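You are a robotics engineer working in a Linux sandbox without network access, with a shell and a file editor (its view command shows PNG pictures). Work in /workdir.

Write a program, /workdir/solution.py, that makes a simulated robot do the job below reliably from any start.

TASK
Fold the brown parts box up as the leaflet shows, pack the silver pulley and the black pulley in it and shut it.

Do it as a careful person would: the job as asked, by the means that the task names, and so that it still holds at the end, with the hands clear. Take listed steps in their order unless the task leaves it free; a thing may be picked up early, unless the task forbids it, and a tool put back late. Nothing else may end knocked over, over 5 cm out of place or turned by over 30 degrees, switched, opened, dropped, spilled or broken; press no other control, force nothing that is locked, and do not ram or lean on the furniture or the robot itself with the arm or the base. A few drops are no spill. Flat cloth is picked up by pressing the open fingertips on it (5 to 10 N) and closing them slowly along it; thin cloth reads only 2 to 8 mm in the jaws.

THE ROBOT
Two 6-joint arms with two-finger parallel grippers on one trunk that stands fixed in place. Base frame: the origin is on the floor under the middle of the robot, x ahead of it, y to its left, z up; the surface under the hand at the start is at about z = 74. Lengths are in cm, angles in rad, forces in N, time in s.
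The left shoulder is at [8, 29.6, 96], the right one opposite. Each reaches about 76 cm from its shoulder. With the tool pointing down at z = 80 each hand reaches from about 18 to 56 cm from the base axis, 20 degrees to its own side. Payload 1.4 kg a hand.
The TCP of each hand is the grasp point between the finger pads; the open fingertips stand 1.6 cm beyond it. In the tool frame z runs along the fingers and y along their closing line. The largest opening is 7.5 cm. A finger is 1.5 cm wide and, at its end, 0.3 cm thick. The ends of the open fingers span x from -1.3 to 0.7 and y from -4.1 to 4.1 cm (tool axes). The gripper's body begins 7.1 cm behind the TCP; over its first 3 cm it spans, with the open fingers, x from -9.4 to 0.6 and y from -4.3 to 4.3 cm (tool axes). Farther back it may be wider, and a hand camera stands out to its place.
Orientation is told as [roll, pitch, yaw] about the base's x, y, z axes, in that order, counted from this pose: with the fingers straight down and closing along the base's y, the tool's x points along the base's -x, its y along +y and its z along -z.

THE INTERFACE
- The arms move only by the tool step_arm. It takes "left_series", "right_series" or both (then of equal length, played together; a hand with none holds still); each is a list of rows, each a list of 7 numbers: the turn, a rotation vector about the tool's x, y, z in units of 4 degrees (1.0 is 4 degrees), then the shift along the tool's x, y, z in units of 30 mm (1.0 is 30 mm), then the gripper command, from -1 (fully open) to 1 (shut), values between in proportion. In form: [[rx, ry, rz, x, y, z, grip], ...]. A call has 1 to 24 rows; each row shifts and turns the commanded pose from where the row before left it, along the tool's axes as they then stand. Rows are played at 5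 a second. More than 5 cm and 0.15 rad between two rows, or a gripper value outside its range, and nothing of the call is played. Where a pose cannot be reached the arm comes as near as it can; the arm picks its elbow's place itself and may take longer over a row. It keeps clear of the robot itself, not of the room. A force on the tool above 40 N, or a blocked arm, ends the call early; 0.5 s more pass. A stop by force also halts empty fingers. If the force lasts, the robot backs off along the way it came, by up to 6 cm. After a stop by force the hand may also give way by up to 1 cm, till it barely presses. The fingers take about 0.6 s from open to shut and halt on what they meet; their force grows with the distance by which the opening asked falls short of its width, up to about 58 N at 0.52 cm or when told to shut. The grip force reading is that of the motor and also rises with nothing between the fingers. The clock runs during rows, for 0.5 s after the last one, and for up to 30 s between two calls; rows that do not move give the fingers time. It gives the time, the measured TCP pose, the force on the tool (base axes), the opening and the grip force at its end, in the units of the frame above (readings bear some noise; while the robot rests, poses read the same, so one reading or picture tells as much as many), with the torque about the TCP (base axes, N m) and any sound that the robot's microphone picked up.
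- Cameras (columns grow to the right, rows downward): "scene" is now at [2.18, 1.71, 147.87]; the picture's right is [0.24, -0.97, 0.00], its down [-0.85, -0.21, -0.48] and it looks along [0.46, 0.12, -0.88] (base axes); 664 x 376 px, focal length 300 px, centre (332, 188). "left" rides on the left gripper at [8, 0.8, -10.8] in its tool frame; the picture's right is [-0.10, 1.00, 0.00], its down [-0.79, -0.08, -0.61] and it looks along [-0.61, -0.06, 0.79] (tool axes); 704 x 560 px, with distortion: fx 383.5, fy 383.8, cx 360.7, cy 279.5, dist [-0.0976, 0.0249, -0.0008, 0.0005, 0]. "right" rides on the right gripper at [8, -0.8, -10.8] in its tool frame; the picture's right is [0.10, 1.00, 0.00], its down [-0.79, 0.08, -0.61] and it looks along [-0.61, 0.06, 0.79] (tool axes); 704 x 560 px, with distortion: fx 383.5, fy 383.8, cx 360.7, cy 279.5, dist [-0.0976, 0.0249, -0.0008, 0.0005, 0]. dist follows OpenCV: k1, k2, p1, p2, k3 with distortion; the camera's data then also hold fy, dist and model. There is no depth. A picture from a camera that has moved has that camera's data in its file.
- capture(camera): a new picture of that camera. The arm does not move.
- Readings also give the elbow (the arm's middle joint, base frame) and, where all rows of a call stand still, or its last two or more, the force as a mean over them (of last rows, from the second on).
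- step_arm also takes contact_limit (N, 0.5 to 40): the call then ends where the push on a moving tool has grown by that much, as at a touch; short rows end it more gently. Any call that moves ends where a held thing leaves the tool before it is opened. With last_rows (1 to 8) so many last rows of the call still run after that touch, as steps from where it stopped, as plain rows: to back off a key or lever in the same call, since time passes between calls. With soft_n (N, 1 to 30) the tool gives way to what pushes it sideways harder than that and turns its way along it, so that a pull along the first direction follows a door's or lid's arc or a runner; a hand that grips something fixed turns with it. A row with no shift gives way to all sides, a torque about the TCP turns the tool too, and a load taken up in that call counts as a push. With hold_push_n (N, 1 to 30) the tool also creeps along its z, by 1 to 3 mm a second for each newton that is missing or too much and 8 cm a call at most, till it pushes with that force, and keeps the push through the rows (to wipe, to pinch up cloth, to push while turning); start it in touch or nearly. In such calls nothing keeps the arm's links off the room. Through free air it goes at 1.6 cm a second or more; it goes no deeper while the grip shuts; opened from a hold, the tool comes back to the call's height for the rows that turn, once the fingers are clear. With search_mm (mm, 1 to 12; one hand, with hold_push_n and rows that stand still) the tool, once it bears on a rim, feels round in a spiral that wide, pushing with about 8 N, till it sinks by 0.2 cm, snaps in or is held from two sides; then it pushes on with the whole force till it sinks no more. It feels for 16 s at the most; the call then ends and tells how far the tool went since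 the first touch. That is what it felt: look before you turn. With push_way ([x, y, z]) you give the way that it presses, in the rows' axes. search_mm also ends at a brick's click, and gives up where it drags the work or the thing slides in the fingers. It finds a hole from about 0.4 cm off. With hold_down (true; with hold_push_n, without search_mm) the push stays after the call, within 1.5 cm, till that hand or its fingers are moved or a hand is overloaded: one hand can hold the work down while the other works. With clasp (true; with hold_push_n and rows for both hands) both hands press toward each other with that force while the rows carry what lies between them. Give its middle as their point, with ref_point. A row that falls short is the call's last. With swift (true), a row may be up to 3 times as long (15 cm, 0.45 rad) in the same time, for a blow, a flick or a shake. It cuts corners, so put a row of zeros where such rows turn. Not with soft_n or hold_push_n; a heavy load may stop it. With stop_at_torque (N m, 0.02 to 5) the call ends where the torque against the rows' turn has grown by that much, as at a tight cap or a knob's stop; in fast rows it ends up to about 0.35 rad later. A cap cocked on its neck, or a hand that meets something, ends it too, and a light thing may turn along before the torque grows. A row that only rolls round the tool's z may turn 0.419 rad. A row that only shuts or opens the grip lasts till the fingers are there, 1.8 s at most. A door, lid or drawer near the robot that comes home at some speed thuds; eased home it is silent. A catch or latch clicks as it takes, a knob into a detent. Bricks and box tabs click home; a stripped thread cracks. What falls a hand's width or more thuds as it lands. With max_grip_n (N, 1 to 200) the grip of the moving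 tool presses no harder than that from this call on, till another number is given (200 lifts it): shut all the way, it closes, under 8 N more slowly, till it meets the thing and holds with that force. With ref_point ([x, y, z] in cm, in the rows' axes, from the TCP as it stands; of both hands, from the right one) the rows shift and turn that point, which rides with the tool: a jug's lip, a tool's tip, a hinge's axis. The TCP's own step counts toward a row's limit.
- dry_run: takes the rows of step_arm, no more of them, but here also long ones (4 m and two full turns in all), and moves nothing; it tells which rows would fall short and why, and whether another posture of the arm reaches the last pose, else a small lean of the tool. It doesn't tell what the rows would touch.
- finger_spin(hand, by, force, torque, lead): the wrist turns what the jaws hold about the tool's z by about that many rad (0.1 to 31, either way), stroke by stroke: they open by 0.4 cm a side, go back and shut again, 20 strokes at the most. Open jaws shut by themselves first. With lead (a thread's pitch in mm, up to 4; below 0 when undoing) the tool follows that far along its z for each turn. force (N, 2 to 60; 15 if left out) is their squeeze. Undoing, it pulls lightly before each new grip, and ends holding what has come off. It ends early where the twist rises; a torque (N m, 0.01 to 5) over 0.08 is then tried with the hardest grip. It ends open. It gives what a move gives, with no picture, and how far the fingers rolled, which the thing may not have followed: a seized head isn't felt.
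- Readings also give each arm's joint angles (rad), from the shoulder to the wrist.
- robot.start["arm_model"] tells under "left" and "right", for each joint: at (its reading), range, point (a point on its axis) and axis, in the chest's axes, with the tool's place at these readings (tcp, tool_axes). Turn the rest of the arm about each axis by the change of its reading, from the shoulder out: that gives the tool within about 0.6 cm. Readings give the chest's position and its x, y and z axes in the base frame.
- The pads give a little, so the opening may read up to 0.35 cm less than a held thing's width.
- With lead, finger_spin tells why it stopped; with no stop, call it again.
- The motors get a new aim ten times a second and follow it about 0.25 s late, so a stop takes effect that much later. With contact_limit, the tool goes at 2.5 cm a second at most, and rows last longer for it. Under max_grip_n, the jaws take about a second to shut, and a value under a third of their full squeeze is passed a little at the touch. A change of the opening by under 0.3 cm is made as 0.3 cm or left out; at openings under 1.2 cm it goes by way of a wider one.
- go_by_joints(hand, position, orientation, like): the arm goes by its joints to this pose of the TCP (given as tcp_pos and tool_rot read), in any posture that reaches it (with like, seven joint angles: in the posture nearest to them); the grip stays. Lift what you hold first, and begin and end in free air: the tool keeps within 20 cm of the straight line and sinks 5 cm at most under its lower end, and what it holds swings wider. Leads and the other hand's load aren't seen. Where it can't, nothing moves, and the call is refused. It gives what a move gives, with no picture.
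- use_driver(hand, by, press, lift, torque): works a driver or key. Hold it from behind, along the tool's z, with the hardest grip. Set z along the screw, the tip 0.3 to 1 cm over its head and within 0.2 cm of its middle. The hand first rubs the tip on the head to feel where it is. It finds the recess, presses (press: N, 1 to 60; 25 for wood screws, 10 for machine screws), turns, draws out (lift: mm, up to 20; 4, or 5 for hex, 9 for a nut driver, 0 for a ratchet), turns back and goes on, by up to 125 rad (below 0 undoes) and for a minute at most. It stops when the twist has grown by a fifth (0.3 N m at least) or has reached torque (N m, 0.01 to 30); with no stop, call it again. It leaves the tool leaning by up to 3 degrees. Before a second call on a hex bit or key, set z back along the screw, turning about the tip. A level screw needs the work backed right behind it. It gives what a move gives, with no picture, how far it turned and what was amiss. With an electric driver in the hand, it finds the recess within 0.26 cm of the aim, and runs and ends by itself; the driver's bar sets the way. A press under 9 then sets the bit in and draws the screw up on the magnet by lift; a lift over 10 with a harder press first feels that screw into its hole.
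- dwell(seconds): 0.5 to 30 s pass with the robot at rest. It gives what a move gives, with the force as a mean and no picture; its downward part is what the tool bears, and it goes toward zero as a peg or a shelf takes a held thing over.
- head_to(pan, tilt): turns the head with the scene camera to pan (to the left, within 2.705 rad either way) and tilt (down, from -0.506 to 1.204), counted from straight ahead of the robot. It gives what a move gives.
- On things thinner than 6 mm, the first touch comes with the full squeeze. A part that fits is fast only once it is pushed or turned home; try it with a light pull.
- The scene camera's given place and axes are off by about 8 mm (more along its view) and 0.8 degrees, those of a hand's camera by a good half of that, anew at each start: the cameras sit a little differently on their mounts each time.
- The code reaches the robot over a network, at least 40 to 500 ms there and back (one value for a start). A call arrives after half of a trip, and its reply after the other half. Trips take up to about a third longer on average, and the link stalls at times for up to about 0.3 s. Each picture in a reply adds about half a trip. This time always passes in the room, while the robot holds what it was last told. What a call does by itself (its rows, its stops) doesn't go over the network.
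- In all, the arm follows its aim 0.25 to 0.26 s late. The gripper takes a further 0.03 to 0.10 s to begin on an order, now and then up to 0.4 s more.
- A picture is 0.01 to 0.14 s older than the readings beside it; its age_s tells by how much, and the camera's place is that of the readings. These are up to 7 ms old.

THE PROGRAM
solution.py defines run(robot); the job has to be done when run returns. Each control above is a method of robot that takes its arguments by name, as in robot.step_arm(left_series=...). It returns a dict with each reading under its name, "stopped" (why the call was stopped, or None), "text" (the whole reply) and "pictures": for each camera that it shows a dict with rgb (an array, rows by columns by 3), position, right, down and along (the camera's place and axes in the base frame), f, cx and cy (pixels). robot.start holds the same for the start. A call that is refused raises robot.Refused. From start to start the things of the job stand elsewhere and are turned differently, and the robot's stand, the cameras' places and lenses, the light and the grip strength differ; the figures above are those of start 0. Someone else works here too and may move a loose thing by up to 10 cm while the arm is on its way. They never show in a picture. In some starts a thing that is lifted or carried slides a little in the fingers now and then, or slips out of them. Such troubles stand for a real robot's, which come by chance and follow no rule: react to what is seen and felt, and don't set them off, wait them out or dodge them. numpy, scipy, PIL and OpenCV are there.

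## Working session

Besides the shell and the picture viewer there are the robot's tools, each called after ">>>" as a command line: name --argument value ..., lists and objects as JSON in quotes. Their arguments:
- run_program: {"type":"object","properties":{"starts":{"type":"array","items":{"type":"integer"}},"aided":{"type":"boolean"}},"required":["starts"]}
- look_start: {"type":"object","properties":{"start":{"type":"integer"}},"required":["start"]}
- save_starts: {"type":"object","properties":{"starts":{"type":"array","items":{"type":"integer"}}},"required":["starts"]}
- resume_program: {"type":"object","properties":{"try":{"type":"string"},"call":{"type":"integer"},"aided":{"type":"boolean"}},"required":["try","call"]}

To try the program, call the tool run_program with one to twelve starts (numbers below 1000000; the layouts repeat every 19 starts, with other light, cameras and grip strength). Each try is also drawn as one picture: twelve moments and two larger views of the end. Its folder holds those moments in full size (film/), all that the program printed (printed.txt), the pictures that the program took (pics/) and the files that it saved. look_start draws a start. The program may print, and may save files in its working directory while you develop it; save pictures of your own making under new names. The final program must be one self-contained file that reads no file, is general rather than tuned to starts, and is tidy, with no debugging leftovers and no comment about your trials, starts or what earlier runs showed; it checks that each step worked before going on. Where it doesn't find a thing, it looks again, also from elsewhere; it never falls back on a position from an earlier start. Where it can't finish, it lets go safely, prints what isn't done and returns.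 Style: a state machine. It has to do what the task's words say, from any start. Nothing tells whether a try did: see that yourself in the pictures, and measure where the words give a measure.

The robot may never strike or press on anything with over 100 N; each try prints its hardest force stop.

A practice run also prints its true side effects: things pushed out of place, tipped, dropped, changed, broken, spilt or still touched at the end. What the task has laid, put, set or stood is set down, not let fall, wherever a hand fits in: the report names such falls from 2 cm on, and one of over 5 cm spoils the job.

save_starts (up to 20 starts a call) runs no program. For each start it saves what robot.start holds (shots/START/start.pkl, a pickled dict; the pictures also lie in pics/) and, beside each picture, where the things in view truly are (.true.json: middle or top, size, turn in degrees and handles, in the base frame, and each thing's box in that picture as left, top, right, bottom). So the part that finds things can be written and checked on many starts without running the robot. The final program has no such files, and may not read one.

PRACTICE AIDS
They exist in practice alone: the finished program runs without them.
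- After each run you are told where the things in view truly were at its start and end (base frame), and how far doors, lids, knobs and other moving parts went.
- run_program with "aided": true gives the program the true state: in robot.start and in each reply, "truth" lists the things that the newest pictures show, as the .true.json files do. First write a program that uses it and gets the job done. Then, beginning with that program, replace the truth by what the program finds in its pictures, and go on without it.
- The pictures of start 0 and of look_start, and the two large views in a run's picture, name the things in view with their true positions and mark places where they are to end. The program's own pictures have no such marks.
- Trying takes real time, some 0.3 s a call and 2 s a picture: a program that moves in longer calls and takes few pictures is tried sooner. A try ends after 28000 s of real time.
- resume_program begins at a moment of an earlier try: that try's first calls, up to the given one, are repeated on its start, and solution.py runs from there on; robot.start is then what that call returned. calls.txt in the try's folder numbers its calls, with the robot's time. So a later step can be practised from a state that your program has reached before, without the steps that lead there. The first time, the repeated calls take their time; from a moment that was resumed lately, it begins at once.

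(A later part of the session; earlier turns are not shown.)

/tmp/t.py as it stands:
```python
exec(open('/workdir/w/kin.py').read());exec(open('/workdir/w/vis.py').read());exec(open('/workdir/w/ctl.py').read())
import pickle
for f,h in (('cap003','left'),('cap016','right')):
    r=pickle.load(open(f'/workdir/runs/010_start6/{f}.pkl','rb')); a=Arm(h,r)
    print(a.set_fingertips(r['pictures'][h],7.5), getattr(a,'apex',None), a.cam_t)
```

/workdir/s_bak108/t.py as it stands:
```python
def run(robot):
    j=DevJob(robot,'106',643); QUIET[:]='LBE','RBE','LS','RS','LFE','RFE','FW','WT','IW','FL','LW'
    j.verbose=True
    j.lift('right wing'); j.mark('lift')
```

```bash
cd /workdir; wc -l s/*.py; cat s/t.py; cat s/x_dev.py; ls runs | tail -5
```

```text
  134 s/a_kin.py
   89 s/b_box.py
  199 s/c_rig.py
  176 s/d_eye.py
  715 s/e_job.py
    5 s/t.py
   92 s/x_dev.py
 1410 total
def run(robot):
    j=DevJob(robot,'098',439); QUIET[:]='LBE','RBE','LFE','RFE'; j.home=vec(41,8,0)
    j.lock(); j.truth(); j.mark('locked'); QUIET.extend(['FW','WT','IW','LS','RS'])
    j.crease('flap',48,105); j.crease('left wing',93,165); j.crease('right wing',93,165)
    j.raise_back(); j.mark('bw'); j.truth()
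import pickle, glob
np.set_printoptions(precision=2,suppress=True,linewidth=200)
SHORT={'left side':'LS','right side':'RS','left front ear':'LFE','right front ear':'RFE','left back ear':'LBE','right back ear':'RBE','front wall':'FW','wall top':'WT','inner wall':'IW','back wall':'BW','lid':'LID','left wing':'LW','right wing':'RW','flap':'FL'}
QUIET=[]
STD=('clock','left_','right_','chest','head pan','left joints','right joints','stops so far')
def notes(r): return ' | '.join(l for l in r['text'].split('\n') if not l.startswith(STD))
def true_state(r):
    A={}; box=None; P={}
    for t in r.get('truth') or []:
        n=t['name']; m=n[16:].replace('lid ','') if n[16:]!='lid' else 'lid'
        if n=='brown parts box': box=(*t['centre'],t['yaw'],t['tilt'])
        elif m in SHORT: A[m]=t['now']
        elif 'pulley' in n: P[n.split()[0]]=t['centre']
    return box,A,P
def true_frame(r):
    T={t['name']:t for t in r['truth']}; a=[];b=[]
    for n,k,v in (('','centre',(0,0)),(' left side','pivot',(-9.15,0)),(' right side','pivot',(9.15,0)),(' front wall','pivot',(0,-8.16)),(' back wall','pivot',(0,8.16))):
        n='brown parts box'+n
        if n in T: a.append(complex(*v)); b.append(complex(*T[n][k][:2]))
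    if len(a)<2: return None
    a=np.array(a);b=np.array(b); z=np.sum((b-b.mean())*np.conj(a-a.mean())); z/=abs(z); c=b.mean()-z*a.mean()
    return Frame.on_table(c.real,c.imag,math.degrees(np.angle(z)))
def true_text(r):
    box,A,P=true_state(r)
    return ' '.join(f'{SHORT[k]}={A[k]:.0f}' for k in SHORT if k in A and abs(A[k])>1.5 and SHORT[k] not in QUIET)+' B'+str(box).replace(' ','')
class DevJob(Job):
    verbose=False
    def __init__(s,robot,run=None,k=0):
        super().__init__(robot); s.k=k; s.r=robot.start; s.states={}; call=s.rig.call
        def logged(name,**kw):
            try: r=call(name,**kw)
            finally: s.k+=1
            s.r={**s.r,**r}
            if name!='capture' and notes(r) and name!='go_by_joints': print('   NOTE',s.k,notes(r)[:250])
            if s.verbose and name=="step_arm": s.show(*[h for h in SIGN if h+"_series" in kw and s.box.into(s.arms[h].goal[0])[2]<5.9 and not (s.arms[h].width==OPEN and s.verbose==2)])
            return r
        s.rig.call=logged
        if run: s.load(run,k)
    def show(s,*hands):
        for h in hands:
            a=s.arms[h]; tip,R=a.actual()
            print(' ',s.k,h[0],'to',s.box.into(a.goal[0]),'err',(tip-a.goal[0])@s.box.R,(np.degrees(rotvec(R@a.goal[1].T))@s.box.R).round(1),'w%.1f/%.1f g%.1f'%(a.opening,a.width,a.squeeze),'F',(np.array(s.r[h+'_ft_force'])@s.box.R).round(0),true_text(s.r))
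    def mark(s,label=''):
        s.states[s.k]=({h:dict(a.__dict__) for h,a in s.arms.items()},{k:v for k,v in s.__dict__.items() if k not in('rig','arms','r','states','k','verbose','raw','tA','tB')},s.rig.leaflet)
        pickle.dump(plain(s.states),open('states2.pkl','wb')); print('MARK',s.k,label,true_text(s.r))
    def load(s,run,k):
        A,D,s.rig.leaflet=unplain(pickle.load(open(glob.glob(f'/workdir/runs/{run}*/states2.pkl')[0],'rb')))[k]; s.__dict__.update(D)
        for h in A: s.arms[h].__dict__.update({'trim':NONE,**A[h]})
    def load_old(s,run,k):
        A,bp,bR=pickle.load(open(f'/workdir/runs/{run}/states.pkl','rb'))[k]; s.k=k
        for h,o in A.items():
            a=s.arms[h]; a.offset,a.shift,a.apex,a.eye=o['offset'],o['shift'],o['apex'],Frame(o['cam_R'],o['cam_t']); a.stand_still()
    def note(s,*a): print(s.k,*[round(float(v),2) if isinstance(v,float) else v for v in a],true_text(s.r) if a[0]=='held' else '')
    trust=True
    def view(s,camera):
        v=super().view(camera); s.raw.append(dict(cam=camera,pic=dict(s.r['pictures'][camera]),eye=v.camera)); s.tA.update(true_state(s.r)[1]); s.tB=true_frame(s.r) or s.tB
        return v
    raw=[]; tA={}; tB=None
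    def sense(s,hand=None,changed=()):
        s.raw=[]; s.tA={}; before=(s.box,dict(s.angles))
        try: views=super().sense(hand,changed)
        finally: pickle.dump(plain(dict(raw=s.raw,before=before,changed=changed,box=s.tB,angles=s.tA)),open(f'sense_{s.k:03d}.pkl','wb'))
        bad={k:(s.angles[k],v) for k,v in s.tA.items() if abs(s.angles[k]-v)>3.5 and k not in('wall top','inner wall')}
        if 'wall top' in s.tA and 'inner wall' in s.tA and abs(s.angle('inner wall')-s.tA['wall top']-s.tA['inner wall'])>4: bad.update({k:(s.angles[k],s.tA[k]) for k in('wall top','inner wall')})
        sh=Shape(s.angles); ag=[v.agreement(sh)[0] for v in views]
        if any(abs(a-b)>6 for a,b in bad.values()) or changed or s.verbose or ag[0].mean()<0.25: print('  see',s.k,hand,(s.tB.into(s.box.p) if s.tB else None),' '.join('%d/%.2f'%(len(a),a.mean()) for a in ag if len(a)),*[f'{SHORT[n]}={s.angles[n]:.0f}' for n,_,_ in changed],*[f'BAD {SHORT[k]} {a:.0f} true {b:.0f}' for k,(a,b) in bad.items()])
        if s.trust:
            if 'wall top' in s.tA and 'inner wall' in s.tA and abs(s.angles['wall top']-s.tA['wall top'])>7: s.angles.update({k:s.tA[k] for k in('wall top','inner wall')}); bad.pop('wall top',0); bad.pop('inner wall',0)
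            for k,(a,b) in bad.items():
                if abs(a-b)>7: s.angles[k]=b
        return views
    def drag(s,goal):
        super().drag(goal); s.mark('dragged')
    def find_pulley(s,name,hand):
        s.rig.call('capture',camera=hand); P=true_state(s.r)[2]
        if name not in P: s.rig.call('capture',camera='scene'); P=true_state(s.r)[2]
        s.pulleys[name]=vec(*P[name][:2])
    def truth(s):
        s.rig.call('capture',camera='scene'); s.box=true_frame(s.r) or s.box; s.angles.update(true_state(s.r)[1])
    def set_scene(s):
        s.scene=None; s.truth(); v=s.view('scene'); v.play=vec(.015,.015,.06,1.5,1.5,1); fit_box([v],s.angles,dict.fromkeys(s.angles,0.01),(24,12,6,3,2))
        s.scene=Frame(s.box.R@v.box.R.T@v.camera.R,s.box.out(v.box.into(v.camera.p)))
def plain(o):
    if isinstance(o,tuple) and hasattr(o,'_fields'): return ('@nt',type(o).__name__,[plain(v) for v in o])
    if isinstance(o,dict): return {k:plain(v) for k,v in o.items()}
    if isinstance(o,(list,tuple)): return type(o)(plain(v) for v in o)
    return o
def unplain(o):
    if isinstance(o,tuple) and len(o)==3 and isinstance(o[0],str) and o[0]=='@nt': return globals()[o[1]](*[unplain(v) for v in o[2]])
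    if isinstance(o,dict): return {k:unplain(v) for k,v in o.items()}
    if isinstance(o,(list,tuple)): return type(o)(unplain(v) for v in o)
    return o
118_start6
119_start6
120_start6
121_start6
122_start6
```

```bash
cd /workdir; cat s/e_job.py | sed -n 1,420p
```

```text
# ---------------------------------------------------------------- the job

ROLL = 36           # how far a hand leans over a panel that it folds, in degrees
COMFORT = 0.13      # least joint margin of a planned pose, in rad
LEAST_ROOM = 0.04
GRIP_HEIGHT = 0.6   # of the fingertips over the underside of a pulley
BRIDGE = 0.66       # width of the wall top


class Pinch:
    """One finger stands on the card `inset` inside a crease; the other takes the panel beyond it by its edge."""

    def __init__(self, fold, hand, along, flip, pitch):
        self.fold, self.hand, self.out = fold, hand, vec(*fold.outward, 0)
        self.axis = np.cross(self.out, Z)
        self.point = vec(*fold.point, CARD) + along * self.axis
        self.R = tool(math.degrees(math.atan2(self.out[1], self.out[0])) - 90 + 180 * flip, pitch)
        self.inset = 3.0

    def way(self, roll, width, press=0.0, rows=1, jaws=None, lift=0.0):
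        Q = about(self.axis, roll)
        tip = self.point - self.inset * self.out + Q @ (self.out * width / 2 + Z * tip_drop(self.R, 0)) + Z * lift
        return Way(tip, Q @ self.R, width if jaws is None else jaws, -Z * press, rows)

    def keys(self): return [self.way(0, 6, lift=7), self.way(-6, 6, lift=-2), self.way(ROLL + 4, 4, lift=-4), self.way(0, 6), self.way(ROLL, 4)]

    def edge(self, angle, short=0.0):
        """How far out from the crease and how high over the card the panel's outer face is, that short of its edge."""
        along = self.fold.length - short
        return along * cosd(angle) + CARD / 2 * sind(angle), along * sind(angle) - CARD / 2 * (1 + cosd(angle))

    def touching(self, angle, height, short=0.0):
        """Roll and opening at which that point of the panel lies that high on the outer finger."""
        out, up = self.edge(angle, short)
        span = math.hypot(self.inset + out, up)
        return math.degrees(math.atan2(up, self.inset + out) - math.asin(min(1, height / span))), math.sqrt(max(span ** 2 - height ** 2, 0))

    def inner_finger(self, tip, R, width):
        """How far inside the crease the inner finger stands."""
        return max((self.point - tip + side * R[:, 1] * width / 2) @ self.out for side in (-1, 1))


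# slack: how far along the crease a pinch may sit; inset: how far inside it the inner finger may stand
Fold = namedtuple('Fold', 'point outward length slack inset', defaults=(5.0,))
FOLDS = {'right side': Fold((9.15, 0), (1, 0), 3.92, 4), 'left side': Fold((-9.15, 0), (-1, 0), 3.92, 4),
         'inner wall': Fold((0, -12.73), (0, -1), 3.74, 3, 3.9), 'front wall': Fold((0, -8.16), (0, -1), 4.7, 3),
         'right wing': Fold((8.68, 20.8), (1, 0), 3.14, 2.5), 'left wing': Fold((-8.68, 20.8), (-1, 0), 3.14, 2.5),
         'flap': Fold((0, 27.34), (0, 1), 3.16, 3)}
EARS = {'left front ear': (-1, -1), 'right front ear': (1, -1), 'left back ear': (-1, 1), 'right back ear': (1, 1)}


FOOT = vec(0, -8.16, CARD / 2)      # the front wall's crease


def heading(angle): return vec(0, -cosd(angle), sind(angle))
def ridge(wall, top): return FOOT + 3.91 * heading(wall) + BRIDGE * heading(wall + top)


class Clamp:
    """One finger behind the front wall, the other over the hem that it carries."""
    HEIGHT = 2.5

    def __init__(self, hand, yaw, pitch, x): self.hand, self.R, self.x = hand, tool(yaw, pitch), x

    def way(self, wall, lean, width, push=NONE, rows=1, back=0.0, jaws=None):
        Q, outer = about(X, lean), FOOT + X * self.x + self.HEIGHT * heading(wall) + CARD / 2 * heading(wall - 90)
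        return Way(outer + Q @ vec(0, width / 2, back + tip_drop(self.R, 0) / 2), Q @ self.R, width if jaws is None else jaws, push, rows)

    def on_hem(self, hem, push=NONE, rows=1):
        """The front wall upright, and the hem bent by that angle."""
        inner = ridge(90, 0.42 * hem) + 2.2 * heading(90 + hem) + CARD / 2 * heading(hem)
        span, lean = inner[1] - FOOT[1] + CARD / 2, max(0, math.degrees(math.atan2(inner[2] - CARD / 2 - self.HEIGHT, inner[1] - FOOT[1] + CARD / 2)))
        Q, width = about(X, lean), span / cosd(lean)
        return Way(inner + X * self.x + Q @ vec(0, -width / 2, tip_drop(self.R, 0) / 2), Q @ self.R, width, push, rows)


def finger_corners(R, depth):
    """Corners of the shut fingers that far behind their end, from the middle of their end."""
    return np.array([[x * (0.7 + 0.8 * depth * (x < 0)), y * (0.3 + 0.2 * depth), -depth] for x in (-1, 1) for y in (-1, 1)]) @ R.T


class Thumb:
    """Shut fingertips that push a panel over: with their side against its edge, and past upright with their end on its face."""
    SHORT = 1.1

    def __init__(self, fold, hand, R, along):
        self.length, self.hand, self.R, self.out = fold.length, hand, R, vec(*fold.outward, 0)
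        self.point = vec(*fold.point, CARD / 2) + along * np.cross(self.out, Z)
        self.lead = [float(-(finger_corners(R, depth) @ self.out).min()) for depth in (0, self.SHORT)]
        self.overhang = (self.lead[1] - self.lead[0]) / self.SHORT

    def normal(self, angle): return Z * cosd(angle) - self.out * sind(angle)

    def way(self, angle, push=NONE, rows=1, lift=0.0, aside=0.0):
        radial = self.out * cosd(angle) + Z * sind(angle)
        short = np.interp(angle, (30, 80, 110, 150), (self.SHORT, 1.5, 1.5, 1.2))
        touch = self.point + self.length * radial - short * (Z if angle < 90 else radial) - self.normal(angle) * CARD / 2
        tip = touch + self.out * (aside + np.interp(angle, (80, 110), self.lead[::-1]))
        return Way(vec(*tip[:2], max(tip[2], 0) + tip_drop(self.R, 0) + lift), self.R, 0.0, push, rows)


class Sweep:
    """Shut fingertips against the outer face of an ear. An ear that is pushed by its upper edge jams on the floor,
    so the tips lead, start low and lift it over the first part of its way."""

    def __init__(self, name, side, hand, R, follow):
        (self.sx, self.sy), self.hand, self.R, self.follow = EARS[name], hand, R, follow
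        self.up, self.inward = vec(self.sx * cosd(side), 0, sind(side)), vec(-self.sx * sind(side), 0, cosd(side))

    def touch(self, angle, height):
        """Fingertips, tool axes, the ear's normal, and how much farther the fingers stand out at its upper edge than at their end."""
        along, normal = cosd(angle) * self.sy * Y + sind(angle) * self.inward, cosd(angle) * self.inward - sind(angle) * self.sy * Y
        R = rot_z(math.radians(self.sx * self.sy * self.follow * max(angle, 0))) @ self.R
        corners = np.r_[finger_corners(R, 0), finger_corners(R, 3.9 - height)]
        reach = corners @ normal
        lever = np.average(corners @ along, weights=np.exp(4 * reach))
        tip = vec(self.sx * 9.15, self.sy * 7.82, 0) + self.up * height + along * (3.4 - lever) - normal * (reach.max() + CARD / 2)
        return tip, R, normal, reach[4:].max() - reach[:4].max()

    def way(self, angle, push=0.0, lift=0.0, rows=1, height=None):
        tip, R, normal, _ = self.touch(angle, height or np.interp(angle, (-25, 45, 105, 150), (1, 1.7, 2.1, 1.6)))
        return Way(tip + Z * lift, R, 0.0, normal * push, rows)

    def penalty(self): return sum(weight * max(0, self.touch(angle, 1.5)[3] + 0.15) for angle, weight in ((10, 0.15), (40, 0.08), (85, 0.08), (130, 0.03)))


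def upright_tools(leans=(0, 14, 27)):
    """Tool axes all round, upright and leaning every way, with the lean of each."""
    return [(about(rot_z(math.radians(way)) @ X, lean) @ tool(yaw), lean) for yaw in range(0, 360, 30)
            for lean in leans for way in range(0, 360 if lean else 1, 45)]


class Job:
    def __init__(self, robot):
        self.rig = Rig(robot)
        self.arms = self.rig.arms
        self.box, self.angles = None, dict.fromkeys(NAMES[1:], 0.0)
        self.scene, self.home = None, vec(41, 8, 0)

    def angle(self, name):
        return self.angles[name] + (self.angles['wall top'] if name == 'inner wall' else 0)

    # ---- looking

    def view(self, camera):
        picture = self.rig.call('capture', camera=camera)['pictures'][camera]
        if camera in SIGN:
            return View(picture, self.arms[camera].camera(picture), self.box)
        axes = Rotation.from_matrix(np.array([picture['right'], picture['down'], picture['along']]).T).as_matrix()
        return View(picture, self.scene or Frame(axes, vec(*picture['position'])), self.box)

    def sense(self, hand=None, changed=()):
        """Update the box from the scene camera and a hand's camera; changed: (crease, least angle, greatest angle)."""
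        self.box = self.box.flat()
        views = [self.view(camera) for camera in ([hand] if hand else []) + ['scene']]
        unsure = [name for name, _, _ in changed]
        doubt = dict.fromkeys(self.angles, 0.01)
        for view in views[::-1]:
            fit_box([view], self.angles, doubt, (24, 12, 6, 3), unsure)
        angles = self.angles
        for name, low, high in changed:
            angles = scan_angle(views, angles, name, low, high)
        doubt = {name: 4 if abs(angle) > 2 or name in unsure else 0.5 for name, angle in angles.items()}
        self.angles = fit_box(views, angles, doubt, (6, 3, 2))
        self.box = views[0].box if hand else views[0].box.flat()
        return views

    # ---- planning

    def rate(self, options, avoid=()):
        """options: (hand, ways, penalty); avoid: points to keep clear of. Returns the room that each leaves and the spheres of its arm."""
        tips, axes, widths = (np.array([[way[k] for way in ways] for _, ways, _ in options], float) for k in range(3))
        room, spheres = np.zeros(len(options)), np.zeros((*widths.shape, len(RADII), 3))
        for hand in SIGN:
            mine = np.array([option[0] == hand for option in options])
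            if mine.any():
                margins, spheres[mine] = self.rig.room(hand, self.box.out(tips[mine]), self.box.R @ axes[mine])
                room[mine] = margins.min(1)
        for i in np.nonzero((room > 0) & (len(avoid) > 0))[0]:
            room[i] = min(room[i], 0.08 + gap_to_hand(avoid, tips[i], axes[i], widths[i])[tips[i, :, 2] > 0].min() / 5)
        return room, spheres

    @staticmethod
    def worth(room, penalty): return np.where(room > LEAST_ROOM, np.minimum(room, 0.22) - 2 * np.maximum(0, COMFORT - room) - penalty, -np.inf)

    def best(self, options, avoid=()):
        worth = self.worth(self.rate(options, avoid)[0], [option[2] for option in options])
        return worth.max(), int(np.argmax(worth))

    def best_pair(self, first, second, avoid=(), second_avoid=()):
        """The best two options, one for each hand, that keep clear of each other."""
        (room, spheres), (room2, spheres2) = self.rate(first, avoid), self.rate(second, second_avoid)
        hands2, penalty2 = np.array([option[0] for option in second]), np.array([option[2] for option in second])
        best = (-np.inf, None)
        for i in np.argsort(-self.worth(room, [option[2] for option in first]))[:150]:
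            least, penalty = np.minimum(room[i], room2), first[i][2] + penalty2
            rivals = np.nonzero((hands2 != first[i][0]) & (self.worth(least, penalty) > best[0] + 0.003))[0]
            if len(rivals):
                worth = self.worth(np.minimum(least[rivals], rooms_between(spheres[i], spheres2[rivals])), penalty[rivals])
                best = max(best, (worth.max(), (i, rivals[np.argmax(worth)])), key=lambda b: b[0])
        return best

    def choose(self, plan, what, good=0.1):
        """The choice that a plan makes. Where it would be cramped, the box is first slid to a place that suits it."""
        for _ in range(3):
            (worth, choice), here = plan(), self.box
            if worth >= good:
                break

            def merit(place):
                self.box = Frame.on_table(*place)
                moved = np.linalg.norm(self.box.p[:2] - here.p[:2]) + abs(place[2] - here.yaw) / 4
                return plan()[0] - 0.002 * moved if self.fits(self.box) else -np.inf
            place, best = max(((p, merit(p)) for p in (vec(*here.p[:2], here.yaw), self.home)), key=lambda b: b[1])
            for step, factors in ((2 * X, (-3, -2, -1, 1, 2, 3)), (3 * Y, (-2, -1, 1, 2)), (8 * Z, (-1, 1))):
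                if best < good + 0.03:
                    place, best = max([(place, best)] + [(place + k * step, merit(place + k * step)) for k in factors], key=lambda b: b[1])
            self.box = here
            self.note('relocate', what, float(worth), place, float(best))
            if not best > worth + 0.04:
                break
            self.drag(Frame.on_table(*place))
        else:
            worth, choice = plan()
        if worth == -np.inf:
            raise Setback(f'the hands do not reach {what}')
        self.note('worth', what, float(worth))
        return choice

    def fits(self, box): return True

    def pick(self, options, what, avoid=(), good=0.1): return self.choose(lambda: self.best(options, avoid), what, good)

    def pick_with_holder(self, options, spots, what, avoid=(), good=0.05):
        """The best option together with a pose in which the other hand holds the box down."""
        holds = [(hand, [Way(vec(*spot, CARD + tip_drop(R, OPEN) + dz), R, OPEN) for dz in (7, 0, -3)], 0.001 * abs(pitch))
                 for yaw in range(0, 360, 30) for pitch in (-28, -14, 0, 12, 24) for R in [tool(yaw, pitch)] for spot in spots for hand in SIGN]
        rims = Shape(self.angles).rims()
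        i, j = self.choose(lambda: self.best_pair(options, holds, avoid, rims), what, good)
        return i, (holds[j][0], holds[j][1][1])

    # ---- basic moves

    def move(self, hand, ways, **options): self.rig.move({hand: ways}, self.box, **options)

    def steer(self, hand, ways, axes=(1, 1, 1), tries=1, most=1.6, **options):
        """Move, and trim the next moves by what the fingertips have missed along these axes of the box."""
        arm = self.arms[hand]
        for _ in range(tries):
            self.move(hand, ways, **options)
            miss = (arm.goal[0] - arm.actual()[0]) @ self.box.R * axes
            trim = arm.trim + self.box.R @ miss * 0.8
            arm.trim, ways = trim / max(1, np.linalg.norm(trim) / most), [ways[-1]._replace(rows=2)]
            if np.linalg.norm(miss) < 0.15:
                break

    def approach(self, hand, way, height=10):
        self.box = self.box.flat()
        self.rig.travel(hand, way.tip, way.R, way.width, self.box, height)

    def touch_off(self, hand, way, level=0.0):
        """Feel for the surface under a way, and correct the height of the box by it."""
        tip = vec(*way.tip[:2], level + tip_drop(way.R, way.width))
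        self.steer(hand, [way._replace(tip=tip + Z * 1.2, rows=5)], max_grip_n=200)
        self.move(hand, [way._replace(tip=tip, push=-Z * 6, rows=rows) for rows in (5, 2)])
        self.box = Frame(self.box.R, self.box.p + Z * np.clip(self.box.into(self.arms[hand].actual()[0])[2] - tip[2], -1, 1))
        self.note('touch', self.box.into(self.arms[hand].actual()[0])[2] - tip[2], self.box.p[2] - TABLE)
        self.move(hand, [way._replace(tip=tip + Z * 0.5, rows=3)])

    def hold_down(self, hand, way, press):
        tip, R = way.tip, way.R
        self.approach(hand, Way(tip - R[:, 2] * 8, R, way.width))
        self.steer(hand, [Way(tip - R[:, 2] * 5, R)])
        self.move(hand, [Way(tip - R[:, 2], R), Way(tip, R, rows=3), Way(tip, R, push=-Z * press, rows=3)], max_grip_n=200)

    def let_go(self, hand):
        tip, R = self.arms[hand].goal
        self.rig.move({hand: [Way(tip, R, rows=3), Way(tip - R[:, 2], R, rows=2), Way(tip - R[:, 2] * 8, R)]})

    def drag(self, goal):
        """Slide the box over the mat with fingertips pressed on it: with one hand, or with both to turn it."""
        press, rims, self.box = 11, Shape(self.angles).rims(), self.box.flat()
        lid = ((0, 20), (4, 17), (-4, 17)) if self.angles['back wall'] < 5 else ()
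        for share, both in ((1, True), (0.6, True), (1, False), (0.35, True), (0.7, False), (0.45, False), (0.25, False)):
            spin, shift = share * (goal.yaw - self.box.yaw), share * self.box.into(goal.p) * [1, 1, 0]
            if both and (abs(spin) < 3 or not lid):
                continue
            spin = spin if both else np.clip(spin, *np.linalg.norm(shift) * vec(-2, 2))

            def options(spots):
                return [(hand, [Way(t * shift + about(Z, t * spin) @ vec(*spot, CARD + tip_drop(R, OPEN) + dz), about(Z, t * spin) @ R, OPEN)
                                for t, dz in ((0, 0), (0, 7), (0.5, -1), (1.1, -1), (1, 7))], 0.001 * abs(pitch))
                        for yaw in range(0, 360, 30) for pitch in (-25, -12, 0, 15) for R in [tool(yaw, pitch)] for spot in spots for hand in SIGN]

            def clear(options): return [option for option, room in zip(options, self.rate([(h, keys[:2], 0) for h, keys, _ in options], rims)[0]) if room > 0.1]
            lists = [clear(options(spots)) for spots in ([((0, 0), (0, -3), (3, -2), (-3, -2)), lid] if both else [((0, 0), (0, 3), (3, 0), (-3, 0)) + lid])]
            worth, choice = -np.inf, None
            if all(lists):
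                worth, choice = self.best_pair(*lists) if both else self.best(*lists)
            if worth > 0.06:
                break
        if worth == -np.inf:
            raise Setback('the hands do not reach the box')
        plans = {options[i][0]: options[i][1] for options, i in zip(lists, np.atleast_1d(choice))}
        self.note('drag', share, both, float(worth), {h: k[0].tip for h, k in plans.items()})
        for hand in SIGN:
            self.rig.park(hand)
        for hand, keys in plans.items():
            self.hold_down(hand, keys[0], press)
        ends = {hand: keys[-1].tip - Z * 7 for hand, keys in plans.items()}
        pulls = {hand: (ends[hand] - keys[0].tip) / max(2, np.linalg.norm(ends[hand] - keys[0].tip)) * 0.45 * press - Z * press for hand, keys in plans.items()}
        steps = np.linspace(0, 1, 3 + int(max(np.linalg.norm(ends[hand] - keys[0].tip) for hand, keys in plans.items()) + abs(spin) / 4))
        self.rig.move({hand: [Way(t * shift + about(Z, t * spin) @ keys[0].tip, about(Z, t * spin) @ keys[0].R, push=pulls[hand], rows=1 if t else 4) for t in steps]
                       for hand, keys in plans.items()}, self.box)
        self.rig.move({hand: [Way(ends[hand], keys[-1].R, push=-Z * press / 2, rows=3)] for hand, keys in plans.items()}, self.box)
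        for hand in plans:
            self.let_go(hand)
            self.rig.park(hand)
        self.box = Frame(self.box.R @ about(Z, 0.85 * spin), self.box.out(0.9 * shift))
        self.sense()

    # ---- folding

    def pinch_at(self, name):
        fold = FOLDS[name]
        pinches = [Pinch(fold, hand, along, flip, pitch) for hand in SIGN for along in np.linspace(-fold.slack, fold.slack, 5)
                   for flip in (0, 1) for pitch in (-24, -12, 0, 12, 22)]
        avoid = Shape(self.angles).rims(without=[name] + ['front wall'] * (name == 'inner wall'))
        pinch = pinches[self.pick([(p.hand, p.keys(), 0.25 * abs(p.R[2, 0])) for p in pinches], 'the ' + name, avoid)]
        self.note('pinch', name, pinch.hand, pinch.point, math.degrees(math.asin(pinch.R[2, 0])))
        self.rig.park(OTHER[pinch.hand])
        return pinch

    def hover(self, hand, way):
        self.approach(hand, way)
        self.sense(hand)

    def reach_out(self, name):
        """How far beyond its crease a panel reaches, with what it carries."""
        shape, fold = Shape(self.angles), FOLDS[name]
        carried = CARRIES[NAMES.index(name)][RIM_PANEL] & ~np.isin(RIM_PANEL, [NAMES.index(ear) for ear in EARS]) & (np.abs(RIM[:, 1] + 16.7) > 0.15)
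        return float(((shape.points()[carried, :2] - fold.point) @ fold.outward).max())

    def land(self, pinch, name, roll, wide, press):
        """Come down astride the panel and stand the inner finger on the card."""
        aside = pinch.out * np.clip(pinch.inset + self.reach_out(name) + 0.8 - wide, 0, 1.5)
        above = [pinch.way(-2.3, wide, lift=lift) for lift in (7, 1)]
        self.hover(pinch.hand, above[0]._replace(tip=above[0].tip + aside))
        self.move(pinch.hand, [above[1]._replace(tip=above[1].tip + aside), pinch.way(-2.3, wide, lift=0.8, rows=2), pinch.way(-2.3, wide, 0, 2),
                               pinch.way(roll, wide, press, 4)], max_grip_n=200)

    def leave_pinch(self, pinch, name, roll, width, press, most):
        wide = min(OPEN, max(6.3, width + 1))
        self.move(pinch.hand, [pinch.way(roll, width + 0.3, press, jaws=min(OPEN, width + 1)), pinch.way(roll, wide, press * 0.8, 2),
                               pinch.way(roll / 2, wide, press / 2, 4), pinch.way(0, wide, 0, 4), pinch.way(0, wide, lift=7)],
                  max_grip_n=200)
        self.sense(pinch.hand, [(name, -1, most)] + [('wall top', 0, most / 2)] * (name == 'inner wall'))

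    def bite(self, name):
        """Take a flat panel by its cut edge and roll the hand, far enough for the panel to stay off the mat."""
        pinch, now, press = self.pinch_at(name), max(self.angle(name), 0), 27
        pinch.inset = 1.0
        hand, span = pinch.hand, pinch.inset + pinch.edge(now)[0]
        dip, clear = -20 / span, pinch.inset + self.reach_out(name) + 0.8 - span

        def sliding(aside, lift, push=NONE, rows=1):
            way = pinch.way(1.7 * dip, span, lift=lift)
            return Way(way.tip + pinch.out * aside, way.R, span, push, rows)
        self.hover(hand, pinch.way(0, span, lift=7))
        self.steer(hand, [sliding(clear, 5), sliding(clear, 1.2), sliding(clear, 1.2, rows=2)], max_grip_n=200)
        self.move(hand, [sliding(clear, 0, -Z * 3, 4), sliding(-0.5, 0, -Z * 3 - pinch.out * 3, 5)])
        self.move(hand, [pinch.way(dip, span, press / 3, 3), pinch.way(dip, span, press, 2)])
        self.move(hand, [pinch.way(dip, span, press, jaws=0), pinch.way(dip, span, press, 4, jaws=0)], max_grip_n=25)
        span = self.arms[hand].opening
        self.move(hand, [pinch.way(roll, span, press, jaws=0) for roll in range(0, 33, 4)])
        if self.arms[hand].opening > pinch.fold.length - 1:
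            self.rig.wait(5)
        self.note('held', name, self.arms[hand].opening)
        self.leave_pinch(pinch, name, 32, span, press, 50)

    def lift(self, name):
        """Raise a panel that is just off the mat by rolling the hand with its edge held on the outer finger."""
        pinch, now, press = self.pinch_at(name), self.angle(name), 26
        hand, (out, height) = pinch.hand, pinch.edge(now)
        pinch.inset = np.clip(OPEN - 0.5 - self.reach_out(name), 0.9, 2.8)
        width, roll = pinch.inset + out - 0.5, min(3, 3 * height - 1.5)
        self.land(pinch, name, roll, min(OPEN, pinch.inset + self.reach_out(name) + 0.8), press)
        self.move(hand, [pinch.way(roll, width, press, 2), pinch.way(roll, width, press)])
        pinch.inset, ways = self.arms[hand].opening - out - 0.1, []
        for angle in np.arange(now + 6, 88, 6):
            if roll < ROLL - 2:
                roll, span = pinch.touching(angle, height)
                width = min(width, span - 0.012 * (angle - now))
                ways.append(pinch.way(roll + width / 2, width, press))
        self.move(hand, ways + ways[-1:])
        self.rig.wait(10)
        self.note('held', name)
        self.leave_pinch(pinch, name, roll, width, press, 75)

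    def crease(self, name, goal, most):
        """Work on a panel till it stays at the goal angle, bending it no farther than `most`."""
        for _ in range(8):
            now = self.angle(name)
            if now >= goal:
                return
            if now < 9:
                self.bite(name)
            elif name in ('front wall', 'inner wall'):
                self.lift(name)
            else:
                self.set_crease(name, most)
            self.mark(name)
        raise Setback(f'the {name} does not stay up')

    def push_over(self, name, angle, spots, press):
        """Hold the box down with one hand and push a panel over to that angle with the other. Both stay there."""
        fold, now = FOLDS[name], min(self.angles[name], 85)
        thumbs = [Thumb(fold, hand, R, along) for R, _ in upright_tools((0, 12, 22)) for along in (-1.5, 0, 1.5) for hand in SIGN]
        thumbs = [t for t in thumbs if t.overhang < 0.3]
        options = [(t.hand, [t.way(now, lift=6, aside=1.2), t.way(now, aside=1.2), t.way(angle), t.way(angle, lift=-3)],
```

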